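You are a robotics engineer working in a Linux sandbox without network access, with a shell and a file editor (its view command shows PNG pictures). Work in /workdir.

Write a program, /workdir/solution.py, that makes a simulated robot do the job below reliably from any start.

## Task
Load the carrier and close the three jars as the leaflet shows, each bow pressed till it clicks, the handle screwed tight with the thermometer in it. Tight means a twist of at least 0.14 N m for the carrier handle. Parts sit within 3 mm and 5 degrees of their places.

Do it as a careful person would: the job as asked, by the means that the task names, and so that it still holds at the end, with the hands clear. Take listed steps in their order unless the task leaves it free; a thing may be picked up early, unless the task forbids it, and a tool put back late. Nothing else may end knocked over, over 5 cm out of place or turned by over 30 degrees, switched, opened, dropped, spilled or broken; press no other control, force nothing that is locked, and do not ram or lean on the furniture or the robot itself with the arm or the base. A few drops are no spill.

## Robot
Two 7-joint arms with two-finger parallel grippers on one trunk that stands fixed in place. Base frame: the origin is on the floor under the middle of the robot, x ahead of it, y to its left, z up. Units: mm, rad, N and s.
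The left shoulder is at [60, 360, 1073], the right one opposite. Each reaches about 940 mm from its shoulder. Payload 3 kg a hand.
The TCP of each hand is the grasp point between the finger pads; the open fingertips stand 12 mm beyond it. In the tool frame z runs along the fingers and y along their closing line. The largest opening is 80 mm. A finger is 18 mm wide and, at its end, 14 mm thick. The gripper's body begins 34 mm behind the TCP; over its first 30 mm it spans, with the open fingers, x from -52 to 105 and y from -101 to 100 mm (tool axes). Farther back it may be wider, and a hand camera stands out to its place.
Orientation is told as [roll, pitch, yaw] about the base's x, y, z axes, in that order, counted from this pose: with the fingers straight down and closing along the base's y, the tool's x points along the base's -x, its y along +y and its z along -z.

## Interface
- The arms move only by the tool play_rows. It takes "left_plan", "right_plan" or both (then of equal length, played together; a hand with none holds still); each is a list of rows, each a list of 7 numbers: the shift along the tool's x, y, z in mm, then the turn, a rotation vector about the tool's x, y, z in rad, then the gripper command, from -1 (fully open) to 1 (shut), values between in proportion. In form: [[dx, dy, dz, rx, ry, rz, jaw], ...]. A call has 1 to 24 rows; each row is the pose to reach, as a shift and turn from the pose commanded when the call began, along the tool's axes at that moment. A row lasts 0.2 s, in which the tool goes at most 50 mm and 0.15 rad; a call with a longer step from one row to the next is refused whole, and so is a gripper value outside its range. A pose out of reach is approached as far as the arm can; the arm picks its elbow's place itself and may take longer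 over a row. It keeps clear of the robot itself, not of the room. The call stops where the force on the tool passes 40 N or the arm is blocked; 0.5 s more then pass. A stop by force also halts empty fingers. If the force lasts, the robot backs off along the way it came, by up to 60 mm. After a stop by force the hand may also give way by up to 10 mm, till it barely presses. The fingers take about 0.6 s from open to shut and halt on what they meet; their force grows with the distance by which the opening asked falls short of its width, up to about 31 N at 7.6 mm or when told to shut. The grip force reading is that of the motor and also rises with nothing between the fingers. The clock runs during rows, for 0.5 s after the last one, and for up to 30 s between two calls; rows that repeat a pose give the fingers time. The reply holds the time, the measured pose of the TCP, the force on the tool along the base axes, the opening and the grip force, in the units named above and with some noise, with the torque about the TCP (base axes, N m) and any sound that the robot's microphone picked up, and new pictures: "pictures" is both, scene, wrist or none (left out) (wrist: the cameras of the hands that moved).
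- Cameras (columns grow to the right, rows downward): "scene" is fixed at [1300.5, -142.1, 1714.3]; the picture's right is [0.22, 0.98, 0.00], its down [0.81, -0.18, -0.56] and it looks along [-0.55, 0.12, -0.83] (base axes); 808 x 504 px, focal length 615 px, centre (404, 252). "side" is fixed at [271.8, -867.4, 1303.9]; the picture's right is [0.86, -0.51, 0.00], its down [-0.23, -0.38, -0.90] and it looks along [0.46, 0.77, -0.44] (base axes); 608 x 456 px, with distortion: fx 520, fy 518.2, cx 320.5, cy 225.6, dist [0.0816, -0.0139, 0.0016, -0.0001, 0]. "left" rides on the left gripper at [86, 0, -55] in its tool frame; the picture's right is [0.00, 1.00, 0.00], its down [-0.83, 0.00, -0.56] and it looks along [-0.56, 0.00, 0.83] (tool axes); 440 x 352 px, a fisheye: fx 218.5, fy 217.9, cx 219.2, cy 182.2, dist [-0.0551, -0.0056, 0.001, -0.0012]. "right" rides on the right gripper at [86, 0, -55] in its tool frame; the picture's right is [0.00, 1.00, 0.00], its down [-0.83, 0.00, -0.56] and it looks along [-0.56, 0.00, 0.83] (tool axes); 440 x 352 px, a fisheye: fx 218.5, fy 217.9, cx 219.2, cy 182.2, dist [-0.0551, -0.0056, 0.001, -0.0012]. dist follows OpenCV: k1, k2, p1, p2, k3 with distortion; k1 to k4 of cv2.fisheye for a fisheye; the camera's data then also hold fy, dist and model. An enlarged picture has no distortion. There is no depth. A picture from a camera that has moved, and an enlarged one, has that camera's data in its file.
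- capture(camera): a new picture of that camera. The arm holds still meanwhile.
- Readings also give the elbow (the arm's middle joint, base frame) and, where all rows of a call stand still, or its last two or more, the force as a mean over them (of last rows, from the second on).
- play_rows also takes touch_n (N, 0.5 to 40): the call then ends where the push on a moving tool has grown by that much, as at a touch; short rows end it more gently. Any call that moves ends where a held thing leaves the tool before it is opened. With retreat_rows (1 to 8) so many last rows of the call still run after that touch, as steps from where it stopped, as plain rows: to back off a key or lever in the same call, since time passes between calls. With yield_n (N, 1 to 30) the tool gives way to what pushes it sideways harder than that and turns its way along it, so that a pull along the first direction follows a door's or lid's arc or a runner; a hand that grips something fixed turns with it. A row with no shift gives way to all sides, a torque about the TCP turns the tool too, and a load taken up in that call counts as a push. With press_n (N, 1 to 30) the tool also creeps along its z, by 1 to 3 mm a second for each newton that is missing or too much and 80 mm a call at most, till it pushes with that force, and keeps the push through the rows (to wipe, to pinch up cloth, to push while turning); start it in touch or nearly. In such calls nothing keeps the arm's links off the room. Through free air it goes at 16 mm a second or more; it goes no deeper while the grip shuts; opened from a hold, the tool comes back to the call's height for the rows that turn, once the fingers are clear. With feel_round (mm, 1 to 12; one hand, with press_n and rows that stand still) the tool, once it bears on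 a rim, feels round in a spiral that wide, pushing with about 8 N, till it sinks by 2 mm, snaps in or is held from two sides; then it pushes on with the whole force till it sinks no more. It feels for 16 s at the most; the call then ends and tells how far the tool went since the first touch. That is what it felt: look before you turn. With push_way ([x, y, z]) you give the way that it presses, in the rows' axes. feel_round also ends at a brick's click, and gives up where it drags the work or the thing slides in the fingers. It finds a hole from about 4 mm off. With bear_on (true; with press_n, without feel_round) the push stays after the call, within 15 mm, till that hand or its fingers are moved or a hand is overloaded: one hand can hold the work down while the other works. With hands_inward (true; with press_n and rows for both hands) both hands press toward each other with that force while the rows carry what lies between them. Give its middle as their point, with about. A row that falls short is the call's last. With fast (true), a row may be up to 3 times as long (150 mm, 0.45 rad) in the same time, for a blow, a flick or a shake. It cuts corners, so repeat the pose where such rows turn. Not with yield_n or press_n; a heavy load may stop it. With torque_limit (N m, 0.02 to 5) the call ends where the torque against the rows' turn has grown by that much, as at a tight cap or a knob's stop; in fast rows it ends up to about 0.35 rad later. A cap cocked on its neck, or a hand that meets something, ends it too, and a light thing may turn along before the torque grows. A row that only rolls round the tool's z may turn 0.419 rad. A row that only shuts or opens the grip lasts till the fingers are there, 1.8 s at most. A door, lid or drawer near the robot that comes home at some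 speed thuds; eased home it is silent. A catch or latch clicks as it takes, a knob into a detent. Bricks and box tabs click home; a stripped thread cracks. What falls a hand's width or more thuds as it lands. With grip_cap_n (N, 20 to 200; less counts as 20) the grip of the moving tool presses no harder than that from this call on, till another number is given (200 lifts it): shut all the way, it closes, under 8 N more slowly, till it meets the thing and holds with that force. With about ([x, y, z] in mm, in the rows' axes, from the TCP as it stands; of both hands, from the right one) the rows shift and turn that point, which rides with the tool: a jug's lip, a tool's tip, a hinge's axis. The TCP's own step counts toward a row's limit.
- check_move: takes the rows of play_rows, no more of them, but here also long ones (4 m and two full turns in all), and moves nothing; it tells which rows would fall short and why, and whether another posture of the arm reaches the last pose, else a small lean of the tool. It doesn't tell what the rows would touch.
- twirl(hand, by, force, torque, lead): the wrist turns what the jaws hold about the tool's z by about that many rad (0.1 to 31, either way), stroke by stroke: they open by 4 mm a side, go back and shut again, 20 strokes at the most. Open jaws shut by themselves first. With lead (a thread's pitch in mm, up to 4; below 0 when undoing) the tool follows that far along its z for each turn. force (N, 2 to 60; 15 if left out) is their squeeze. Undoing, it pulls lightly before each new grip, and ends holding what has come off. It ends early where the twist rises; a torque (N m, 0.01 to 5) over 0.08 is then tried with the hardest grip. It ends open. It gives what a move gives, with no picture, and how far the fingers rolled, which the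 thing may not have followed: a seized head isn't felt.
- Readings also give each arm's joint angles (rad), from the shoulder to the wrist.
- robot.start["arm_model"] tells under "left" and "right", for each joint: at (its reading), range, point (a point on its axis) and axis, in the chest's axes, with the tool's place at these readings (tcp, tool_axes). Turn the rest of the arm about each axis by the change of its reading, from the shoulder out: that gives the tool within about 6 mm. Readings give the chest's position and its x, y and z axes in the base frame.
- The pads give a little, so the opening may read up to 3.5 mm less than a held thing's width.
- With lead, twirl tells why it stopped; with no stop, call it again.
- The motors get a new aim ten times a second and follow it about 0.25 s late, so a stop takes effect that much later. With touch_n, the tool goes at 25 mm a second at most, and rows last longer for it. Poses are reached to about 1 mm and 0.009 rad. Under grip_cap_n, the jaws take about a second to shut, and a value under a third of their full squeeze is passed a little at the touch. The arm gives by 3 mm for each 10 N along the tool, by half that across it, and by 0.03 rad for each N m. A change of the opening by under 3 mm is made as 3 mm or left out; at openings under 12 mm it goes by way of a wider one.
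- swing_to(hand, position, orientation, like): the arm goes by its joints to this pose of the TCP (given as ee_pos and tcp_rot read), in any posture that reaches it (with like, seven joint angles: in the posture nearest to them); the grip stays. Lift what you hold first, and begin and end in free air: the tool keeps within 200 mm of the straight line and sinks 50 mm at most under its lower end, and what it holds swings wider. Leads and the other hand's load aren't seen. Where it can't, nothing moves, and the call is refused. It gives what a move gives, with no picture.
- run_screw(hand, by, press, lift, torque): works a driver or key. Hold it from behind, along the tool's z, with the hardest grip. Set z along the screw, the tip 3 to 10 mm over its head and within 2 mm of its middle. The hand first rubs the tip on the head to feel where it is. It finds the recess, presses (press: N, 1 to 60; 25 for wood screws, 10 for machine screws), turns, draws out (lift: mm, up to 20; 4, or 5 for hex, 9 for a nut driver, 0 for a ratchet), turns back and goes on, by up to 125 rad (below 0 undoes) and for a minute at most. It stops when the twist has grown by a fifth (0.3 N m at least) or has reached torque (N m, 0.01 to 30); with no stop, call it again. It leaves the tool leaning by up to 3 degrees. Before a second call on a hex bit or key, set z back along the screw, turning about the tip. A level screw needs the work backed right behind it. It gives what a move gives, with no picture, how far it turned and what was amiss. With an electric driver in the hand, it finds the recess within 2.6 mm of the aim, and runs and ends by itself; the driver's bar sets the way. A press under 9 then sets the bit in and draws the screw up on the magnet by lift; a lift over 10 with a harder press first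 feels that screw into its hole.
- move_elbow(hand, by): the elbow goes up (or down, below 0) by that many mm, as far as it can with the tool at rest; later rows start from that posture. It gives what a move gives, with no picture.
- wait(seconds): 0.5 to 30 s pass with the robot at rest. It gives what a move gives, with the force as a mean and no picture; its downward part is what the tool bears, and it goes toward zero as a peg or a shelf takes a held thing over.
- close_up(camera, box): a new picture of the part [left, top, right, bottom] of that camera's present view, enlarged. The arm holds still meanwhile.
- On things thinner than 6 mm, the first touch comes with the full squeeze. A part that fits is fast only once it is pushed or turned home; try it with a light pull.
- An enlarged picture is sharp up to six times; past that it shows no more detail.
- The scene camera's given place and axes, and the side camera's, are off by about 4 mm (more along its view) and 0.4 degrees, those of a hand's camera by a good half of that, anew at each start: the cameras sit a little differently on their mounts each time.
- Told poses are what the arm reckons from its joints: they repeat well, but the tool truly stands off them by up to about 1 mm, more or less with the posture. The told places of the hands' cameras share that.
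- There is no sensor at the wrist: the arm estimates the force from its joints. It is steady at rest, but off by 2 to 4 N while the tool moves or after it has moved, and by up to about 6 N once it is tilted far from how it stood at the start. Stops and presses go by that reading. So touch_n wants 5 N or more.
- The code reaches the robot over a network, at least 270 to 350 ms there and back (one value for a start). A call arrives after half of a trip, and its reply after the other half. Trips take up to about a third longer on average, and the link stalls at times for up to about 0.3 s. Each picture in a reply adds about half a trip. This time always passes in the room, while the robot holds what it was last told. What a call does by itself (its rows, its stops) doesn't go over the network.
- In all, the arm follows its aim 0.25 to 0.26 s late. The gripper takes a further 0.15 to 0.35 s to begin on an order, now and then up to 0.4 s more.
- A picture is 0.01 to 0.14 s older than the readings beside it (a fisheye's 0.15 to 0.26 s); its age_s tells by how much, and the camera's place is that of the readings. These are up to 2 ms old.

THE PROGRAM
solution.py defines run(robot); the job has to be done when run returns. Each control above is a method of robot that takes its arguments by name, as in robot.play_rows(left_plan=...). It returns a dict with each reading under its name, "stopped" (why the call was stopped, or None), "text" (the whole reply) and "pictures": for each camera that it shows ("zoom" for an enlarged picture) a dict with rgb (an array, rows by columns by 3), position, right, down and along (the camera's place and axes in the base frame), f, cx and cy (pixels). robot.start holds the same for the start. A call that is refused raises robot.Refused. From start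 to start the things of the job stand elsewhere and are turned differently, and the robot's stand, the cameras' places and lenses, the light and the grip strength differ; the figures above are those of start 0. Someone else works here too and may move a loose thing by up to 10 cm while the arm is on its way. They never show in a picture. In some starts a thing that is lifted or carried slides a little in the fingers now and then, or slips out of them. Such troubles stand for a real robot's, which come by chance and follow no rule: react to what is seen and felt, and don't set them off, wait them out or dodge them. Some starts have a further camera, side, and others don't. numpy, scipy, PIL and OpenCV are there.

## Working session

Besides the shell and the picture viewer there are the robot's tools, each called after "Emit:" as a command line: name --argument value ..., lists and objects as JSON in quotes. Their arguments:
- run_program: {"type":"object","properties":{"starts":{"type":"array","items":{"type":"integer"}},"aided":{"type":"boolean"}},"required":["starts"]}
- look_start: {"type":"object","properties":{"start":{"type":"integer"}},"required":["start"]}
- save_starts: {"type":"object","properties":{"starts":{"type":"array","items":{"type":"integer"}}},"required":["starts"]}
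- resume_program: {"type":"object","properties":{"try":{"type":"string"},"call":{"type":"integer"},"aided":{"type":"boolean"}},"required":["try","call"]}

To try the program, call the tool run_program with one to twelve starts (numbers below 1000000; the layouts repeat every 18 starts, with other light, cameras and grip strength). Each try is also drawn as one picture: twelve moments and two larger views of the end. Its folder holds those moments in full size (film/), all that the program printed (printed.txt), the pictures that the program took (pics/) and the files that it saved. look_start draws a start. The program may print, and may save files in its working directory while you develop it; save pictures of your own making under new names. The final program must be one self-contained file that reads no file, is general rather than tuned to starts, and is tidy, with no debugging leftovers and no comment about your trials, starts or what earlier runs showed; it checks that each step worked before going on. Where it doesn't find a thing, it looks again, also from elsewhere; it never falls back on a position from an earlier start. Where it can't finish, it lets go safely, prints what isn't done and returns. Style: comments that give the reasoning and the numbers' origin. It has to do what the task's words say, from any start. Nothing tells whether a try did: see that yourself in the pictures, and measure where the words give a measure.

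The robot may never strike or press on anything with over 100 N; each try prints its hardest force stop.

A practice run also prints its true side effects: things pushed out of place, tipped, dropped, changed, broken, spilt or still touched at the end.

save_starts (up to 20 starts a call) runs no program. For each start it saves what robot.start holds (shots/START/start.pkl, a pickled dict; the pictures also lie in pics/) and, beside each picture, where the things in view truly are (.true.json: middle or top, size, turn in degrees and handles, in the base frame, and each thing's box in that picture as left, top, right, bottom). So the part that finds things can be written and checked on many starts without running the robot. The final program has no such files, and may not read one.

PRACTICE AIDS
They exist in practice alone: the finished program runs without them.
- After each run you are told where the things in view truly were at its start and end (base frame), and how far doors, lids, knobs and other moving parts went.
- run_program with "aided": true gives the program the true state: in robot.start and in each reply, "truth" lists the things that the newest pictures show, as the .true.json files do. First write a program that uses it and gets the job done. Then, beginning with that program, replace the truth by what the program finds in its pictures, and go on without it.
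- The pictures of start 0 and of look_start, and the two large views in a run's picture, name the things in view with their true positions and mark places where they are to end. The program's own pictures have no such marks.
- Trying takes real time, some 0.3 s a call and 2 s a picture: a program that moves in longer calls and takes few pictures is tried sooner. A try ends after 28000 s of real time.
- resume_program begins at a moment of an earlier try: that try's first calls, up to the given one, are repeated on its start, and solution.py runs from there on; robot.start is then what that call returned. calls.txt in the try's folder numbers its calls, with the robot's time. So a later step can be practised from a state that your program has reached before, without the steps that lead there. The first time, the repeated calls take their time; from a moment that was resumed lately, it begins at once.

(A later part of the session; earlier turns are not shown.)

```bash
cd /workdir; cat src/p3_vision.py src/p4_world.py
```

```text
# ---------------------------------------------------------------- pictures


class View:
    """An enlarged picture (a plain pinhole one), with its edges."""

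    BINS = 12

    def __init__(self, picture, camera):
        self.camera = camera
        self.f, self.centre = picture["f"], np.array([picture["cx"], picture["cy"]]) - 0.5
        self.rgb = cv2.GaussianBlur(picture["rgb"].astype(np.float32), (0, 0), 1.0)
        self.size = np.array(self.rgb.shape[1::-1])
        # The root evens out the contrast of edges in shadow and in light. The gradient is kept with
        # its angle doubled, so that dark on light counts like light on dark, in any colour.
        tone = np.sqrt(self.rgb + 8)
        gx, gy = (cv2.Sobel(tone, cv2.CV_32F, *way, scale=1 / 8) for way in ((1, 0), (0, 1)))
        self.gradient = np.dstack([(gx * gx - gy * gy).sum(2), (2 * gx * gy).sum(2)])
        # Most pixels show no edge: their gradient is the grain of this camera.
        self.grain = max(np.sqrt(np.median(np.linalg.norm(self.gradient, axis=2))), 0.012)
        self.responses, self.masks = {}, {}

    def project(self, points):
        v = self.camera.local(points)
        return self.centre + self.f * v[..., :2] / np.maximum(v[..., 2:], 1)

    def inside(self, pixels, border=3):
        return ((pixels > border) & (pixels < self.size - 1 - border)).all(-1)

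    def normals(self, points, tangents):
        n = unit(self.project(points + 0.1 * tangents) - self.project(points))
        return np.stack([-n[..., 1], n[..., 0]], -1)

    def scale(self, point):
        """Pixels to the millimetre at that point."""
        return self.f / max(self.camera.local(point)[2], 1)

    def lookup(self, image, pixels, *more):
        u, v = np.moveaxis(np.clip(np.rint(pixels), 0, self.size - 1).astype(int), -1, 0)
        return image[(v, u, *more)]

    def mask(self, colour):
        """Where the picture shows this colour. The table top, the greenest large area in view, is
        the reference, which takes out the camera's cast and exposure."""
        if not self.masks:
            log = np.log(self.rgb + 4)
            tint = np.dstack([log[..., 0] - log[..., 1], log[..., 2] - log[..., 1], log[..., 1]])
            greyness = 2 * tint[..., 0] + tint[..., 1]
            tint -= np.median(tint[greyness < np.percentile(greyness, 5) + 0.12], axis=0)
            for name, (low, high) in COLOURS.items():
                self.masks[name] = cv2.inRange(tint, low, high)
        return self.masks[colour]

    def cover(self, outlines):
        """A mask of the convex hulls of these sets of points."""
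        mask = np.zeros(self.rgb.shape[:2], np.uint8)
        for points in outlines:
            pixels = np.clip(self.project(points), -5000, 5000).astype(np.int32)
            cv2.fillConvexPoly(mask, cv2.convexHull(pixels), 1)
        return cv2.dilate(mask, np.ones((7, 7), np.uint8))

    def response(self, slack):
        """For each direction of edge: how clearly (0 to 1) one lies within `slack` pixels."""
        slack = max(1, round(slack))
        if slack not in self.responses:
            soft = self.gradient / (np.linalg.norm(self.gradient, axis=2, keepdims=True) + (4 * self.grain) ** 2)
            disc = cv2.getStructuringElement(cv2.MORPH_ELLIPSE, (2 * slack + 1,) * 2)
            maps = [np.maximum(soft @ np.float32(level(2 * np.pi * k / self.BINS)[:2]), 0) ** 4
                    for k in range(self.BINS)]
            self.responses[slack] = np.dstack([cv2.GaussianBlur(cv2.dilate(m, disc), (0, 0), slack / 2) for m in maps])
        return self.responses[slack]

    def edges_near(self, pixels, normals, width):
        """Along each normal, the way in pixels to the nearest clear edge that runs across it (or nan)."""
        steps = np.arange(-np.ceil(width) - 1, np.ceil(width) + 1.1, 0.5)
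        at = (pixels[:, None] + steps[:, None] * normals[:, None]).astype(np.float32)
        g = cv2.remap(self.gradient, at, None, cv2.INTER_CUBIC)
        nx, ny = normals.T[:, :, None]
        along = g[..., 0] * (nx * nx - ny * ny) + g[..., 1] * 2 * nx * ny
        e = np.sqrt(np.maximum(along, 0)) / self.grain
        a, b, c = e[:, :-2], e[:, 1:-1], e[:, 2:]
        peak = (b >= a) & (b > c) & (b > 2.5) & (along > 0.75 * np.linalg.norm(g, axis=2))[:, 1:-1]
        # A faint edge gives way to a strong one beside it, a far one to a near one.
        merit = peak * np.sqrt(b) * np.exp(-(steps[1:-1] / width) ** 2)
        i, k = np.arange(len(e)), merit.argmax(1)
        a, b, c = a[i, k], b[i, k], c[i, k]
        offset = steps[k + 1] + 0.25 * (c - a) / np.maximum(2 * b - a - c, 1e-6)
        return np.where(merit[i, k] > 0, offset, np.nan)


def outline(view, shape, pose, screens=()):
    """The points and tangents (base frame) of the shape's edges that the camera can see, given the
    (pose, solid) pairs that may screen it."""
    eye = pose.local(view.camera.p)
    parts = list(shape.edges)
    for radius, z0, z1 in shape.walls:
        half = np.arccos(min(1.0, radius / max(np.hypot(eye[0], eye[1]), 1e-6)))
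        for side in (-half, half):
            foot = radius * level(heading(eye) + side)
            parts.append(line(foot + z0 * UP, foot + z1 * UP, max(2, (z1 - z0) / 20)))
    points, tangents = (np.vstack(x) for x in zip(*parts))
    seen = ~hidden(points, eye, [(Pose(), s) for s in shape.opaque], -0.25)
    points, tangents = pose(points[seen]), tangents[seen] @ pose.R.T
    seen = ~hidden(points, view.camera.p, screens, 1.0)
    return points[seen], tangents[seen]


def rough_scores(view, shape, R, places, slack, screens=(), most=90):
    """How well the shape, turned by R, meets edges within `slack` mm at each of the places."""
    middle = places.mean(0)
    points, tangents = outline(view, shape, Pose(middle, R), screens)
    if len(points) < 8:
        return np.zeros(len(places))
    some = np.linspace(0, len(points) - 1, min(most, len(points))).astype(int)
    points, normals = points[some], view.normals(points[some], tangents[some])
    bins = np.rint(np.arctan2(normals[:, 1], normals[:, 0]) / np.pi * view.BINS).astype(int) % view.BINS
    pixels = view.project(points + (places - middle)[:, None])
    shown = view.inside(pixels)
    found = view.lookup(view.response(slack * view.scale(middle)), pixels, bins) * shown
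    return found.sum(1) / np.maximum(shown.sum(1), 0.8 * len(points))


@dataclass
class Fit:
    pose: Pose
    match: float = 0.0      # share of the visible outline that lies on edges of the picture
    shown: float = 0.0      # share of the outline that lies in the picture


def refine(view, shape, guess, loose, pivot, start, slack, screens=()):
    """Fit the outline to the picture's edges by Gauss-Newton steps with Tukey's weights. `loose` tells
    how far the guess may be off: along (mm) and about (degrees) its own three axes, at its point `pivot`."""
    pose, axes, scale = start, guess.R, view.scale(guess(shape.middle))
    prior = 1 / (np.maximum(loose, 1e-3) * np.repeat([1, DEG], 3)) ** 2
    finest = max(1.5, 0.45 * scale)
    for width in np.geomspace(max(slack * scale, finest), finest, 5).tolist() + [finest]:
        points, tangents = outline(view, shape, pose, screens)
        shown = view.inside(view.project(points))
        if shown.sum() < 10:
            return Fit(pose)
        points, normals = points[shown], view.normals(points[shown], tangents[shown])
        offsets = view.edges_near(view.project(points), normals, width)
        good = np.isfinite(offsets)
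        v = view.camera.local(points[good])
        n = normals[good]
        pull = np.column_stack([n, -(n * v[:, :2]).sum(1) / v[:, 2]]) * view.f / v[:, 2:] @ view.camera.R.T
        J = np.hstack([pull @ axes, np.cross(points[good] - pose(pivot), pull) @ axes])
        off = np.concatenate([(pose(pivot) - guess(pivot)) @ axes, turn_of(pose.R @ guess.R.T) @ axes])
        step = np.zeros(6)
        for _ in range(3):
            # Neighbouring points err alike, so each counts as if it were good to a millimetre only.
            w = np.maximum(1 - ((offsets[good] - J @ step) / (1.5 * width)) ** 2, 0) ** 2 / max(scale, 2) ** 2
            step = np.linalg.solve(J.T * w @ J + np.diag(prior), J.T * w @ offsets[good] - prior * off)
        pose = pose.turned(axes @ step[3:], pose(pivot)).moved(axes @ step[:3])
    return Fit(pose, float((np.abs(offsets[good] - J @ step) < 0.7 * finest).sum() / len(points)), shown.mean())


def track(view, shape, guess, loose, pivot, screens):
    """Find the shape near the guess: first on grids that reach twice `loose` and get finer, which
    keeps the fit from locking on a neighbouring edge, then by refine, from there and from the guess."""
    lever = np.abs(shape.wire - pivot).max() * DEG
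    unit_mm = np.repeat([1, lever], 3)
    reach, best = 2 * np.array(loose, float) * unit_mm, guess
    while True:
        step = max(1.0, reach[:3].max() / 6, reach[3:].max() / 3.5)
        counts = (reach / step + 0.4).astype(int)
        ticks = [np.arange(-n, n + 1) * step / k for n, k in zip(counts, unit_mm)]
        shifts, tries = grid(*ticks[:3]) @ guess.R.T, []
        for angles in grid(*ticks[3:]):
            R = best.R @ turn(angles * DEG)
            places = best(pivot) - R @ pivot + shifts
            scores = rough_scores(view, shape, R, places, 0.6 * step, screens)
            tries.append((scores.max(), Pose(places[scores.argmax()], R)))
        best = max(tries, key=lambda t: t[0])[1]
        if step == 1.0:
            fits = [refine(view, shape, guess, loose, pivot, start, 1.2, screens) for start in (guess, best)]
            return max(fits, key=lambda fit: fit.match)
        reach = np.minimum(reach, [1.7 * step] * 3 + [step] * 3)


def search(view, shape, lying, taken):
    """All fits of the shape, lying anywhere in a wide picture, whose colours are right.
    `taken` masks the parts of the picture that known things account for."""
    step, scale = lying.step, view.f / (view.camera.p[2] - TABLE)

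    def disc(radius):
        return cv2.getStructuringElement(cv2.MORPH_ELLIPSE, (2 * round(radius * scale) + 1,) * 2)

    def with_colour(pivots, mask, offset):
        pixels = view.project(pivots + offset)
        return pivots[view.inside(pixels) & (view.lookup(mask, pixels) > 0)]

    # The shape turns about its first mark. Flanks and slants depend on the line of sight, so the
    # places are tried in tiles of 120 mm.
    masks = {colour: cv2.dilate(view.mask(colour), disc(0.8 * step)) for colour, _ in lying.marks[1:]}
    colour, pivot = lying.marks[0]
    patches = cv2.morphologyEx(view.mask(colour) * (1 - taken), cv2.MORPH_OPEN, disc(lying.patch))
    pivots = grid(np.arange(*WORK_X, step), np.arange(*WORK_Y, step), [TABLE + lying.height])
    pivots = with_colour(pivots, cv2.dilate(patches, disc(lying.reach)), 0)
    tiles = (pivots[:, :2] // 120) @ (1, 100)
    turns = [turn(UP * angle * DEG) @ R for R in lying.rests for angle in lying.headings]
    tries = []
    for tile in np.unique(tiles):
        for R in turns:
            some = pivots[tiles == tile]
            for colour, point in lying.marks[1:]:
                some = with_colour(some, masks[colour], R @ np.subtract(point, pivot))
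            if len(some):
                places = some - R @ pivot
                scores = rough_scores(view, shape, R, places, 0.7 * step)
                tries += [(scores[i], Pose(places[i], R)) for i in np.argsort(-scores)[:60] if scores[i] > 0.35]
    tried, fits = [], []
    for _, pose in sorted(tries, key=lambda t: -t[0]):
        if len(tried) < 12 and not any(shape.alike(pose, other, 3 * step) for other in tried):
            tried.append(pose)
            fits.append(refine(view, shape, pose, lying.loose, shape.middle, pose, step))
    return fits


# ---------------------------------------------------------------- what is known of the table


class Trouble(Exception):
    """A step didn't go as it should."""


class Thing:
    """A part. Its pose is kept relative to what bears it: a hand, another part, or (None) the table."""

    def __init__(self, shape, pose):
        self.shape, self.base, self.offset = shape, None, pose

    def put(self, pose, base):
        self.base, self.offset = base, base.pose.inv() @ pose if base else pose

    @property
    def pose(self):
        return self.base.pose @ self.offset if self.base else self.offset

    @property
    def middle(self):
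        return self.pose(self.shape.middle)

    @property
    def skin(self):
        return self.pose(self.shape.skin)


class World:
    def __init__(self):
        self.things = []
        self.top = None         # the outline of the table top
        self.mirages = []       # things as a wide picture showed them and a close one didn't
        self.astray = []        # things that have left a hand or their place and are still to be looked for

    def all(self, shape):
        return [thing for thing in self.things if thing.shape is shape]

    def parts(self):
        """The things that go on the carrier."""
        return [thing for thing in self.things if thing.shape not in (CARRIER, BOARD, LEAFLET)]

    def lacks(self, shape):
        return len(self.all(shape)) < shape.count

    def others(self, but):
        """All things but these, and but a ring that rides on one of these jars."""
        jars = [jar for jar in self.all(JAR) if jar in but]
        return [thing for thing in self.things if thing not in but and thing.base not in jars]

    def screens(self, but):
        """What may hide parts of this thing. A jar shows through the hole of the ring that rides on it."""
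        others = self.others([but])
        return [(thing.pose, solid) for thing in self.things if thing is not but
                for solid in (thing.shape.solids if thing in others else thing.shape.opaque)]

    def room(self, points, margins, skip=(), floor=0.0):
        """How far the points can sink before one meets a thing, or the height `floor` over the table.
        Each point keeps its margin sideways. Below 0, they have to rise by that much."""
        room = points[:, 2].min() - TABLE - floor
        for thing in self.others(skip):
            near = np.hypot(*(points - thing.middle)[:, :2].T) < thing.shape.radius + 1.5 * margins
            if near.any():
                for solid in thing.shape.solids:
                    enter, leave = solid.cross(thing.pose, points[near], -UP[None], margins[near, None])
                    room = np.min(enter + margins[near], where=enter < leave, initial=room)
        return room

    def rests(self, thing, pose):
        """The poses near this one in which the thing would lie still, the nearest turn first. A single
        picture tells the height to several mm only, so the thing is set down on each level that is near."""
        shape, found = thing.shape, []
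        on_plate = any(apart(carrier.middle, pose(shape.middle)) < PLATE for carrier in self.all(CARRIER) if carrier is not thing)
        # On all that is there, on the board alone, or on the table or the carrier's plate: what to skip, and the floor.
        supports = (([thing], 0), ([other for other in self.things if other.shape is not BOARD], 0), (self.things, 5 * on_plate))
        for R in (R for lying in LYING[shape] for R in lying.rests):
            spun = max((pose @ spin for spin in shape.spins), key=lambda spun: round(spun.R[2] @ R[2], 6))
            tilt = shortest_turn(spun.R @ R[2], UP)
            if np.linalg.norm(tilt) < 20 * DEG:
                flat = spun.turned(tilt, spun(shape.middle))
                drops = {round(self.room(flat(shape.skin), np.ones(len(shape.skin)), *support), 1) for support in supports}
                found += [(np.linalg.norm(tilt), drop, flat.raised(-drop)) for drop in drops if abs(drop) < 10]
        return [rest for _, _, rest in sorted(found, key=lambda rest: rest[:2])]

    def inland(self, places):
        """How far each place lies inside the edge of the table."""
        return np.array([cv2.pointPolygonTest(self.top, (x, y), True) for x, y in places[:, :2].tolist()])

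    def find_furniture(self, views):
        """The table top by its colour, and the leaflet by where it hides the far part of that."""
        xs, ys = np.arange(400.0, 1090, 5), np.arange(-800.0, 801, 5)
        points = grid(ys, xs, [TABLE])[:, (1, 0, 2)]
        seen, green = np.zeros((2, len(points)), bool)
        for view in views:
            pixels = view.project(points)
            seen |= view.inside(pixels)
            green |= view.inside(pixels) & (view.lookup(view.mask("table"), pixels) > 0)
        seen, green = seen.reshape(len(ys), -1), green.reshape(len(ys), -1)
        green = cv2.morphologyEx(green.astype(np.uint8), cv2.MORPH_OPEN, np.ones((3, 3), np.uint8)) > 0
        self.top = cv2.convexHull(points[green.ravel(), :2].astype(np.float32))
        # Where the green ends early, it ends at the sheet's foot or at one of its sides. The foot
        # is the line through most of those ends.
        ends = np.array([(xs[row][-1], y) for y, row, shown in zip(ys, green, seen[:, -1])
                         if shown and row.any() and not row[-4:].any()]).reshape(-1, 2)
        lines = [(np.abs((ends - end) @ level(a)[:2]) < 5, a) for end in ends for a in np.arange(-40, 41) * DEG]
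        on_foot, angle = max(lines, key=lambda line: line[0].sum(), default=(np.zeros(0), 0))
        self.things = [thing for thing in self.things if thing.shape is not LEAFLET]
        if on_foot.sum() >= 30:
            foot = ends[on_foot]
            self.things.append(Thing(LEAFLET, Pose((*(foot[0] + foot[-1]) / 2, TABLE), turn(angle * UP))))

    def sightings(self, views, shape, ways, but=None):
        """Where the pictures seem to show such a part, lying in one of these ways and not known yet; the best first.
        One picture leaves open how high a thing lies and which way it leans, so all of them have a say:
        by chance, up to about 0.35 of an outline matches."""
        known = [thing.pose(skin) for thing in self.things for skin in thing.shape.skins
                 if thing is not but and thing.shape is not BOARD and not (thing.shape is CARRIER and ways[-1].perched)]
        covers, screens = [view.cover(known) for view in views], self.screens(but)
        found = [(fit.match * fit.shown - lying.match, fit.pose, view) for lying in ways for view, cover in zip(views, covers)
                 for fit in search(view, shape, lying, cover) if fit.match >= lying.match]

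        def evidence(margin, pose, own):
            fits = [refine(view, shape, pose, (2, 2, 2, 1, 1, 1), shape.middle, pose, 3, screens) for view in views if view is not own]
            return margin + sum((fit.match - 0.35) * fit.shown ** 2 for fit in fits)

        found = sorted(found, key=lambda one: -one[0])[:30]
        return [pose for _, pose, _ in sorted(found, key=lambda one: -evidence(*one))]

    def find_part(self, views, shape, ways):
        """Search wide pictures for as many parts of this kind as are missing; tells whether none is left."""
        for pose in self.sightings(views, shape, ways) if self.lacks(shape) else ():
            thing = Thing(shape, pose)
            known_already = any(np.linalg.norm(thing.middle - other.middle) < 30 for other in self.all(shape))
            refuted = sum(mirage.shape is shape and shape.alike(pose, mirage.pose, 15) for mirage in self.mirages) >= 2
            if self.lacks(shape) and self.inland(thing.middle[None])[0] > 0 and not known_already and not refuted:
                if not ways[-1].perched:
                    thing.put((self.rests(thing, pose) + [pose])[0], None)
                if self.can_lie(thing):
                    self.things.append(thing)
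        return not self.lacks(shape)

    def can_lie(self, thing):
        """A part that lies on the carrier may look like one deep in its steel, and all sorts of
        round things look like a ring or lid on edge, which stands only where it has a jar to lean on."""
        others = [other for other in self.things if other.shape is not CARRIER]
        sunk = self.room(thing.skin, np.zeros(len(thing.skin)), others, floor=-20) < -12
        on_edge = thing.shape in (RING, LID) and abs(thing.pose.R[2, 2]) < np.cos(40 * DEG)
        return not sunk and not (on_edge and all(apart(jar.middle, thing.middle) > 70 for jar in self.all(JAR)))

    def refute(self, thing):
        """A close look has shown that the thing doesn't lie where it was thought to."""
        self.mirages.append(Thing(thing.shape, thing.pose))
        self.astray.append(thing)
```

```bash
cd /workdir; cat src/p5_arm.py src/p6_grasps.py
```

```text
# ---------------------------------------------------------------- the arms

DOWN = np.diag([-1.0, 1.0, -1.0])       # the tool's axes at roll, pitch and yaw 0
CAMERA = Pose((86, 0, -55), np.column_stack([EY, unit(np.array([-0.826, 0, -0.564])), unit(np.array([-0.564, 0, 0.826]))]))
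PALM = [Box((0, 0, -67), (64, 204, 66)), Box((-42, 0, -67), (20, 60, 66))]
CAMERA_BOX = Box((68, 0, -56), (74, 50, 40))
BODY_POINTS = np.vstack([solid.skin(16) for solid in PALM + [CAMERA_BOX]])
# From the arm's model: the wrist's centre lies 207 mm up the tool and 88 mm towards the shoulder,
# and the stretched arm puts it 719 mm from there. 6 mm are kept in hand.
WRIST_BACK, WRIST_ASIDE, STRETCH = 207, 88, 713
# A hand travels this high over the table, which clears a jar (76) that someone has moved.
TRAVEL_FLOOR = 78
TRAVEL_GAP = 10
# Joint angles with the elbow up and in the plane of the arm, and the last joint in the middle of its range.
EASY_POSTURE = [0, 0.3, 0, 1.9, 0, 1.0, -0.8]


def fingers(opening):
    return [solid for side in (-1, 1) for solid in (
        Box((0, side * (opening / 2 + 7), -3), (18, 14, 30)), Box((0, side * (opening / 2 + 14), -24), (22, 26, 24)))]


@lru_cache(maxsize=None)
def finger_points(opening):
    return np.vstack([solid.skin(7) for solid in fingers(opening)])


def lean_of(pose):
    """The angle between the fingers and straight down."""
    return np.arccos(np.clip(-pose.R[2, 2], -1, 1))


def drawn_back(tool, by=60):
    return tool @ Pose((0, 0, -by))


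class Link:
    """The robot, with its latest readings."""

    def __init__(self, robot):
        self.robot, self.readings = robot, dict(robot.start)

    def call(self, name, **arguments):
        try:
            reply = getattr(self.robot, name)(**arguments)
        except self.robot.Refused as refusal:
            raise Trouble(f"{name} was refused: {refusal}") from None
        self.readings.update(reply)
        return reply


class Arm:
    def __init__(self, link, world, name):
        self.link, self.world, self.name = link, world, name
        self.side = 1 if name == "left" else -1
        self.shoulder = np.add(link.readings["chest position"], link.readings["arm_model"][name]["point"][0])
        # Far enough out for the upper arm to lean forward: while it stands upright, the posture drifts.
        self.home = Pose((620, 540 * self.side, 1000), turn(-self.side * np.pi / 2 * UP) @ DOWN)
        self.aim = self.pose        # the pose that the robot was last told to hold; rows count from it
        self.opening = 80           # as last told; 0 while it grips
        self.lens = Pose()          # where the camera truly is, seen from its told place
        self.load = self.grasp = None
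        self.tries = 0              # how often the load has been brought to its place since it was gripped

    def reading(self, name):
        return self.link.readings[f"{self.name}_{name}"]

    @property
    def pose(self):
        return Pose(self.reading("ee_pos"), Rotation.from_euler("xyz", self.reading("tcp_rot")).as_matrix() @ DOWN)

    # -- what the arm can do

    def wrist(self, pose):
        """The wrist's centre, and the direction from the tool's axis to it."""
        z = pose.R[:, 2]
        on_axis = pose.p - WRIST_BACK * z
        inward = self.shoulder - on_axis
        aside = unit(inward - z * (inward @ z))
        return on_axis + WRIST_ASIDE * aside, aside

    def stretch(self, pose):
        return np.linalg.norm(self.wrist(pose)[0] - self.shoulder)

    def twist(self, pose):
        """How far the last joint stands from the middle of its range, which lies 45 degrees off."""
        x, y, _ = self.wrist(pose)[1] @ pose.R
        return wrap(np.arctan2(y, x) + self.side * 45 * DEG)

    def reaches(self, pose):
        """The last joint has 164 degrees either way, of which 150 are used."""
        return self.stretch(pose) < STRETCH and abs(self.twist(pose)) < 150 * DEG

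    def hull(self, pose, opening, margin):
        """Points on the outside of hand, wrist and forearm, and the margin that each needs sideways.
        Wrist and forearm are about 120 mm thick: points 60 mm under their axis stand for them."""
        wrist = self.wrist(pose)[0]
        axis = [pose((0, 0, -130)), pose((0, 0, -WRIST_BACK)), wrist, wrist + 100 * unit(self.shoulder - wrist)]
        groups = [(pose(finger_points(opening)), margin), (pose(BODY_POINTS), margin + 6), (axis - 60 * UP, margin + 60)]
        return np.vstack([points for points, _ in groups]), np.concatenate([np.full(len(p), m, float) for p, m in groups])

    def room(self, pose, opening, margin, skip=()):
        return self.world.room(*self.hull(pose, opening, margin), skip)

    def travel_height(self, poses, opening, floor=TRAVEL_FLOOR):
        """The least height of the TCP at which hand and load clear all things at each of these poses."""
        flats = [pose.raised(-pose.p[2]) for pose in poses]
        points, margins = (np.concatenate(x) for x in zip(*(self.hull(flat, opening, 16) for flat in flats)))
        room = self.world.room(points, margins, [self.load], floor)
        if self.load:
            points = np.vstack([(flat @ self.load.offset)(self.load.shape.skin[::3]) for flat in flats])
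            room = min(room, self.world.room(points, np.full(len(points), 16.0), [self.load], min(floor, TRAVEL_FLOOR / 2)))
        return TRAVEL_GAP - room

    def low_height(self, pose, opening):
        """The same, but over a floor only as high as the parts that someone may have moved there (by 100 mm)."""
        near = [thing for thing in self.world.parts() if not thing.base and apart(thing.middle, pose.p) < 250]
        tallest = max([thing.skin[:, 2].max() - TABLE for thing in near] + [15])
        return self.travel_height([pose], opening, TRAVEL_FLOOR if self.world.lacks(JAR) else min(tallest, TRAVEL_FLOOR))

    def span(self):
        """The gap between the fingers, whether they are open or grip."""
        return self.opening or round(self.reading("gripper_width"))

    # -- moving

    def split(self, pose):
        """The orientation as a yaw, counted so that a sweep stays in the last joint's range, and a lean."""
        lean = shortest_turn(-UP, pose.R[:, 2])
        yawed = turn(-lean) @ pose.R @ DOWN
        middle = heading(pose.p - self.shoulder) - self.side * 45 * DEG
        return middle + wrap(heading(yawed[:, 0]) - middle), lean @ yawed

    def way(self, a, b, step):
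        """Poses from a (left out) to b, a row apart. What is gripped upright stays so all along.
        Where a turning, leaning hand would get out of reach, the way bends towards the shoulder."""
        (yaw_a, lean_a), (yaw_b, lean_b) = self.split(a), self.split(b)
        turning = abs(yaw_b - yaw_a) + np.linalg.norm(lean_b - lean_a)
        limit = max(STRETCH, self.stretch(a), self.stretch(b))

        def at(t):
            R = turn((yaw_a + t * (yaw_b - yaw_a)) * UP) @ turn(lean_a + t * (lean_b - lean_a)) @ DOWN
            pose = Pose(a.p + t * (b.p - a.p), R)
            return pose.moved(1.1 * max(0, self.stretch(pose) - limit) * level(heading(self.shoulder - pose.p)))

        for count in itertools.count(int(np.ceil(max(np.linalg.norm(b.p - a.p) / step, turning / 0.13, 1)))):
            poses = [at(t) for t in np.arange(count + 1) / count]
            if np.linalg.norm(np.diff([pose.p for pose in poses], axis=0), axis=1).max() < 1.1 * step:
                return poses[1:]

    def follow(self, poses, **stops):
        """Play the poses as rows. Tells whether one of the stops that were asked for ended them."""
        for first in range(0, len(poses), 20):      # 20 rows turn by less than half a turn
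            rows = [[*self.aim.local(pose.p).tolist(), *turn_of(self.aim.R.T @ pose.R).tolist(), 1 - self.opening / 40]
                    for pose in poses[first:first + 20]]
            reply = self.link.call("play_rows", **{f"{self.name}_plan": rows}, **stops)
            self.aim = poses[first + len(rows) - 1]
            give = np.linalg.norm(self.reading("wrist_force"))      # a stretched arm gives by up to 0.7 mm a newton
            short = np.linalg.norm(self.pose.p - self.aim.p) > 10 + give or angle_between(self.pose.R, self.aim.R) > 0.1
            if reply["stopped"] or short or "press_n" in stops:
                self.aim = self.pose
            self.check_hold(reply["stopped"])
            if reply["stopped"] and stops and "passed its limit" not in reply["stopped"]:
                return True
            if reply["stopped"] or short and "press_n" not in stops:
                raise Trouble(reply["stopped"] or f"the {self.name} arm fell short")
        return False

    def glide(self, *corners):
        """Go through free air. A sharp corner is played twice, so that the arm doesn't cut it."""
        poses = [self.aim]
        for corner in corners:
            leg = corner.p - poses[-1].p
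            if np.linalg.norm(leg) > 0.05 or angle_between(poses[-1].R, corner.R) > 0.002:
                if len(poses) > 1 and unit(leg) @ unit(poses[-1].p - poses[-2].p) < 0.7:
                    poses.append(poses[-1])
                poses += self.way(poses[-1], corner, 25 if self.load else 40)
        if len(poses) > 1:
            self.follow(poses[1:])
            # After a stop the aim is known from one reading only, and the servo leaves that about
            # 0.5 mm off. So each free move corrects the aim by a part of what it misses.
            miss = self.pose.p - self.aim.p
            share = 0.3 if np.linalg.norm(miss) < 2 else 1.0
            self.aim = self.aim.turned(share * turn_of(self.pose.R @ self.aim.R.T), self.aim.p).moved(share * miss)

    def settle(self, goal):
        """Glide to the goal, and again till the reading lies within 0.5 mm of it."""
        for _ in range(4):
            self.glide(goal)
            if np.linalg.norm(self.pose.p - goal.p) < 0.5:
                break

    def travel(self, goal):
        """Go up, across, and down as near to the goal as is safe without feeling the way."""
        height = self.travel_height([self.aim] + self.way(self.aim, goal, 25), self.span())
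        lowest = self.travel_height([goal], self.span())
        self.glide(*(pose.raised(max(0, z - pose.p[2])) for pose, z in ((self.aim, height), (goal, height), (goal, lowest))))

    def carry(self, goal):
        """The same with a load. That goes no higher than it has to, so that it doesn't bounce far if it slips:
        up and down once, by ramps that begin a step ahead of what they clear."""
        way = [self.aim] + self.way(self.aim, goal, 19)
        needs = np.array([self.low_height(pose, self.span()) for pose in way])
        hill = np.minimum(np.maximum.accumulate(needs), np.maximum.accumulate(needs[::-1])[::-1])
        steps = np.abs(np.subtract.outer(range(len(way)), range(len(way))))
        heights = (hill - 16 * np.maximum(steps - 1, 0)).max(1)
        self.glide(*(pose.raised(max(0, z - pose.p[2])) for pose, z in zip(way + [goal], [*heights, needs[-1]])))

    def feel(self, goal, force, step):
        """Go to the goal unless something is touched on the way; tells whether it was.
        The stop comes 0.25 s late, so the step sets how hard the touch gets."""
        return self.follow(self.way(self.aim, goal, step), touch_n=force)

    def withdraw(self):
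        """Draw the open fingers back along their length."""
        self.glide(drawn_back(self.aim))

    def park(self):
        if np.linalg.norm(self.aim.p - self.home.p) > 5:
            self.travel(self.home)

    def straighten(self):
        """A leaning hand leaves the elbow out at the side, from where joints run into their stops.
        Raise it again, and if that doesn't do, swing into the usual posture."""
        if abs(self.reading("joint angles")[2]) > 1:
            self.park()
            self.link.call("move_elbow", hand=self.name, by=300)
            if abs(self.reading("joint angles")[2]) > 1:
                self.link.call("swing_to", hand=self.name, position=self.home.p.tolist(), like=EASY_POSTURE,
                               orientation=Rotation.from_matrix(self.home.R @ DOWN).as_euler("xyz").tolist())
            self.aim = self.pose

    # -- the gripper

    def open(self, opening):
        if opening != self.opening:
            self.opening = opening
            self.follow([self.aim])

    def grip(self, thing, grasp):
        """Shut the fingers, and take the thing as the load if their gap is its width."""
        try:
            self.open(0)
            if abs(self.reading("gripper_width") - grasp.width) > 3.5:
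                raise Trouble(f"the {self.name} hand missed the {thing.shape.name}")
        except Trouble:
            self.open(grasp.opening)
            raise
        self.load, self.grasp, self.tries = thing, grasp, 0
        thing.put(thing.shape.spun_like(thing.pose, self.pose.R @ grasp.pose.R.T), self)
        # The pads square and centre it.
        spot, across = thing.offset(grasp.spot), thing.offset.R @ grasp.across
        thing.offset = thing.offset.turned(shortest_turn(across, EY), spot).moved(-spot[1] * EY)

    def check_hold(self, stopped):
        if self.load and ("left the tool" in (stopped or "") or self.reading("gripper_width") < self.grasp.width - 3.5):
            self.world.astray.append(self.load)
            self.release()
            raise Trouble(f"the {self.world.astray[-1].shape.name} slipped from the {self.name} hand")

    def release(self, opening=None):
        thing, self.load = self.load, None
        if thing and thing.base is self:
            thing.put(thing.pose, None)
        self.open(opening or self.grasp.opening)

    # -- the camera

    def screens(self, own_camera):
        return [(self.pose, solid) for solid in fingers(self.span()) + PALM + ([] if own_camera else [CAMERA_BOX])]

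    def snap(self, box):
        picture = self.link.call("close_up", camera=self.name, box=box)["pictures"]["zoom"]
        axes = Rotation.from_matrix(np.column_stack([picture[k] for k in ("right", "down", "along")])).as_matrix()
        return View(picture, Pose(picture["position"], axes) @ self.lens)

    def look(self, points):
        """An enlarged picture of the square of the fisheye (f 218.5, k1 -0.055, 440 x 352) that shows the points."""
        v = (self.pose @ CAMERA).local(points)
        angle = np.arctan2(np.linalg.norm(v[:, :2], axis=1), v[:, 2])[:, None]
        pixels = np.clip((219, 182) + 218.5 * angle * (1 - 0.055 * angle ** 2) * unit(v[:, :2]), (70, 30), (370, 330))
        half = max(np.ptp(pixels, axis=0).max() / 2, 37)        # 74 px are enlarged six times
        middle = np.clip((pixels.min(0) + pixels.max(0)) / 2, half, np.array((440, 352)) - half)
        return self.snap(np.rint([*(middle - half), *(middle + half)]).astype(int).tolist())

# ---------------------------------------------------------------- grasps and seats
# A part is put in its place from above, with a PLACE grasp. Bows, handle and thermometer lie on
# their sides, and after a fall a jar may too, or a lid on its top: one hand picks them up with a GIVE
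# grasp and holds them out to the other. Where reach or room allow neither, a MOVE grasp first takes
# the part to a free spot.

PLACE, GIVE, MOVE = range(3)


@dataclass(eq=False)
class Grasp:
    role: int
    pose: Pose          # of the tool, in the part's frame
    spot: np.ndarray    # the point of the part between the pads
    across: np.ndarray  # the line along which they come to hold it
    width: float        # of the part there
    opening: int
    play: float         # how much higher the hand may stay, to keep `gap` over what lies below
    gap: float
    cost: float


def pad_point(depth, angle):
    """The point of a leaning pad that is to meet a part's spot. The pad gets lowest with one corner,
    so a flat part (depth 8 or more) is taken with the middle of what reaches down beside it."""
    pad = grid(np.linspace(-9, 9, 37), [0], np.linspace(-12, 12, 49))
    low = pad @ turn(EY * angle * DEG)[2]
    return pad[low >= low.max() - 2 * (12 - depth)].mean(0) if depth >= 8 else depth * UP


def grasps(role, spots, closing, along, width, opening, depth, play, lean=0, gap=1.5):
    """Grasps at these spots (best first), which lie `depth` beyond the TCP: either way round, and
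    leaning by up to `lean` degrees about the closing line, which adds about 3.5 mm of reach a degree.
    A far, thin part may also be met 22 degrees askew, as it turns into line when the fingers shut."""
    found = []
    stances = [(angle, skew) for angle in range(-lean, lean + 1, 10) for skew in (0, -22, 22)
               if skew == 0 or abs(angle) >= 40 and width < 30]
    for (rank, spot), y, (angle, skew) in itertools.product(enumerate(np.array(spots, float)), (closing, -closing), stances):
        R = turn(along * skew * DEG) @ np.column_stack([np.cross(y, along), y, along]) @ turn(EY * angle * DEG)
        pose = Pose(spot - R @ pad_point(depth, angle), R)
        # A giving hand has to keep its camera out of the taking hand's way.
        keeps_role = abs(angle) <= 10 if role == PLACE else angle == 0 and y is closing
        found.append(Grasp(role if keeps_role else MOVE, pose, spot, y, width, opening + (12 if skew else 0), play, gap,
                           cost=10 * rank + abs(angle) + 3 * abs(skew)))
    return found


def both(x, z):
    return [(x, 0, z), (-x, 0, z)]


def on_axis(*heights):
    return [(0, 0, z) for z in heights]


GRASPS = {shape: [grasp for family in families for grasp in grasps(*family)] for shape, families in {
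    # role, spots, closing line, way of the fingers, width, opening, depth, play, lean, gap
    # By the wall of a cup, on the side away from the stud.
    CARRIER: [(MOVE, [CUPS[0] + 31 * level(a) + 16 * UP], level(a), -UP, 4, 20, 9, 0) for a in np.arange(0, 181, 30) * DEG],
    JAR: [(PLACE, on_axis(50), EY, -UP, 57, 76, 7, 4, 50),                             # the flange
          (GIVE, on_axis(26), EX, -EY, 52, 76, 3, 4, 50)],                             # the belly
    # By its wall, so that it stays round, and with the fingertips no lower than the ring itself.
    RING: [(PLACE, [(0, 26, 1.5)], EY, -UP, 6, 20, 10.5, 1.5, 50, 0.3),
           (MOVE, [(0, 26, 1.5)], UP, -EY, 3, 16, 7, 1.5, 30)],                         # its faces
    LID: [(PLACE, on_axis(4), EY, -UP, 56, 74, 10, 1.5, 50),
          (GIVE, on_axis(4), EY, UP, 56, 74, 7, 3, 50),                                 # upside down
          (MOVE, [(13, 0, 4)], EY, -UP, 54, 74, 10, 1.5, 50),                           # short of its middle
          (MOVE, [(0, 0, 4), (13, 0, 4)], EY, -EX, 55, 74, 5, 2, 30),                   # from the side
          (MOVE, [(0, 24, 6)], UP, -EY, 12, 28, 7, 1.5, 30)],                           # its faces
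    BOW: [(PLACE, [(0, 0, 9)], EX, -UP, 15, 32, 6.5, 1, 50),                            # the hump, from above
          (GIVE, [(0, 0, -11)], EX, -EY, 62.5, 78, 8, 3, 50),                           # across both legs
          (MOVE, [(0, 0, 13), (0, 0, 16)], EX, -EY, 15, 28, 8, 3, 50),                  # across the hump
          (MOVE, both(30.8, -14) + both(30.8, -19), EX, -EY, 2, 16, 8, 3, 50),          # one leg
          (MOVE, both(30, -11.3) + both(34, -11.3), UP, -EY, 26, 40, 8, 3, 50),         # one leg, lengthwise
          (MOVE, both(19.3, 0.6), UP, -EY, 2, 16, 8, 3, 10),                            # one shoulder
          (MOVE, both(22, 1), EY, -UP, 12, 28, 5, 2, 50),                               # one shoulder, from above
          (MOVE, both(30.8, -17), EX, UP, 2, 22, 4, 2, 50),                             # one leg, upside down
          (MOVE, both(30.8, -17), EY, UP, 12, 28, 4, 2, 50)],                           # the same by its edges
    HANDLE: [(PLACE, [(0, 0, 117)], EY, -UP, 31, 50, 5, 2),                             # the knob
             (GIVE, on_axis(70, 52, 86, 32), EX, -EY, 15, 32, 4, 4, 50),                # the shaft
             (MOVE, on_axis(117), EX, -EY, 31, 48, 4, 4, 50),                           # the knob, from the side
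             (MOVE, on_axis(6), EX, -EY, 24, 40, 6, 2, 50),                             # the foot
             (MOVE, [(0, 13.5, 117.5)], UP, -EY, 25, 42, 8.5, 1, 50)],                  # the knob's ends
    THERMOMETER: [(PLACE, on_axis(77), EY, -UP, 42, 60, 3, 2),                          # the dial's rim
                  (GIVE, on_axis(48, 34, 20), EX, -EY, 5, 22, 5, 4, 40),                # the stem
                  (MOVE, on_axis(22, 12), EX, -EY, 5, 22, 9, 3, 50),                    # the stem, just over the table
                  (MOVE, on_axis(77), EX, -EY, 42, 60, 4, 4, 60),                       # the rim, from the side
                  (MOVE, [(0, 13, 77)], UP, -EY, 11, 28, 5, 4, 50),                     # the dial's faces
                  (MOVE, on_axis(25), EX, unit(UP - 0.8 * EY), 5, 30, 4, 2, 10)],       # the stem, upside down
}.items()}

# How far off a part's pose may be (as for refine) when it lies anyhow, and when it has slid in the
# fingers (about the tool's axes: the pads leave x and z free).
ANYHOW = (4, 4, 4, 6, 6, 6)
IN_HAND = (2, 1, 2, 1.5, 2.5, 1.5)


def at_rest(shape, pose):
    """How far off the pose of a resting part may be. Long parts may lie with one end on the board."""
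    vertical, long = np.abs(pose.R[2]) > 0.7, shape in (HANDLE, THERMOMETER)
    return np.concatenate([np.where(vertical, 0.5 + long, 4), np.where(vertical, 4, 4 * long)])


@dataclass(eq=False)
class Seat:
    shape: Shape
    pose: Pose          # in the carrier's frame
    entry: float        # how far over its seat the part first meets what guides it
    thing: Thing = None
    fastened: bool = False  # whether the bow has clicked, or the handle got tight


THREAD = 5      # the handle comes to rest so far over its seat, where its thread begins


def seats():
    """The leaflet's steps in their order. It shows all three bows lying the same way."""
    stacks = [Seat(shape, Pose(cup + z * UP), entry)
              for shape, z, entry in ((JAR, 5, 15), (RING, 72, 9), (LID, 75, 6), (BOW, 88.5, 25)) for cup in CUPS]
    return stacks + [Seat(HANDLE, Pose(13 * UP), 10), Seat(THERMOMETER, Pose(73 * UP), 70)]
```

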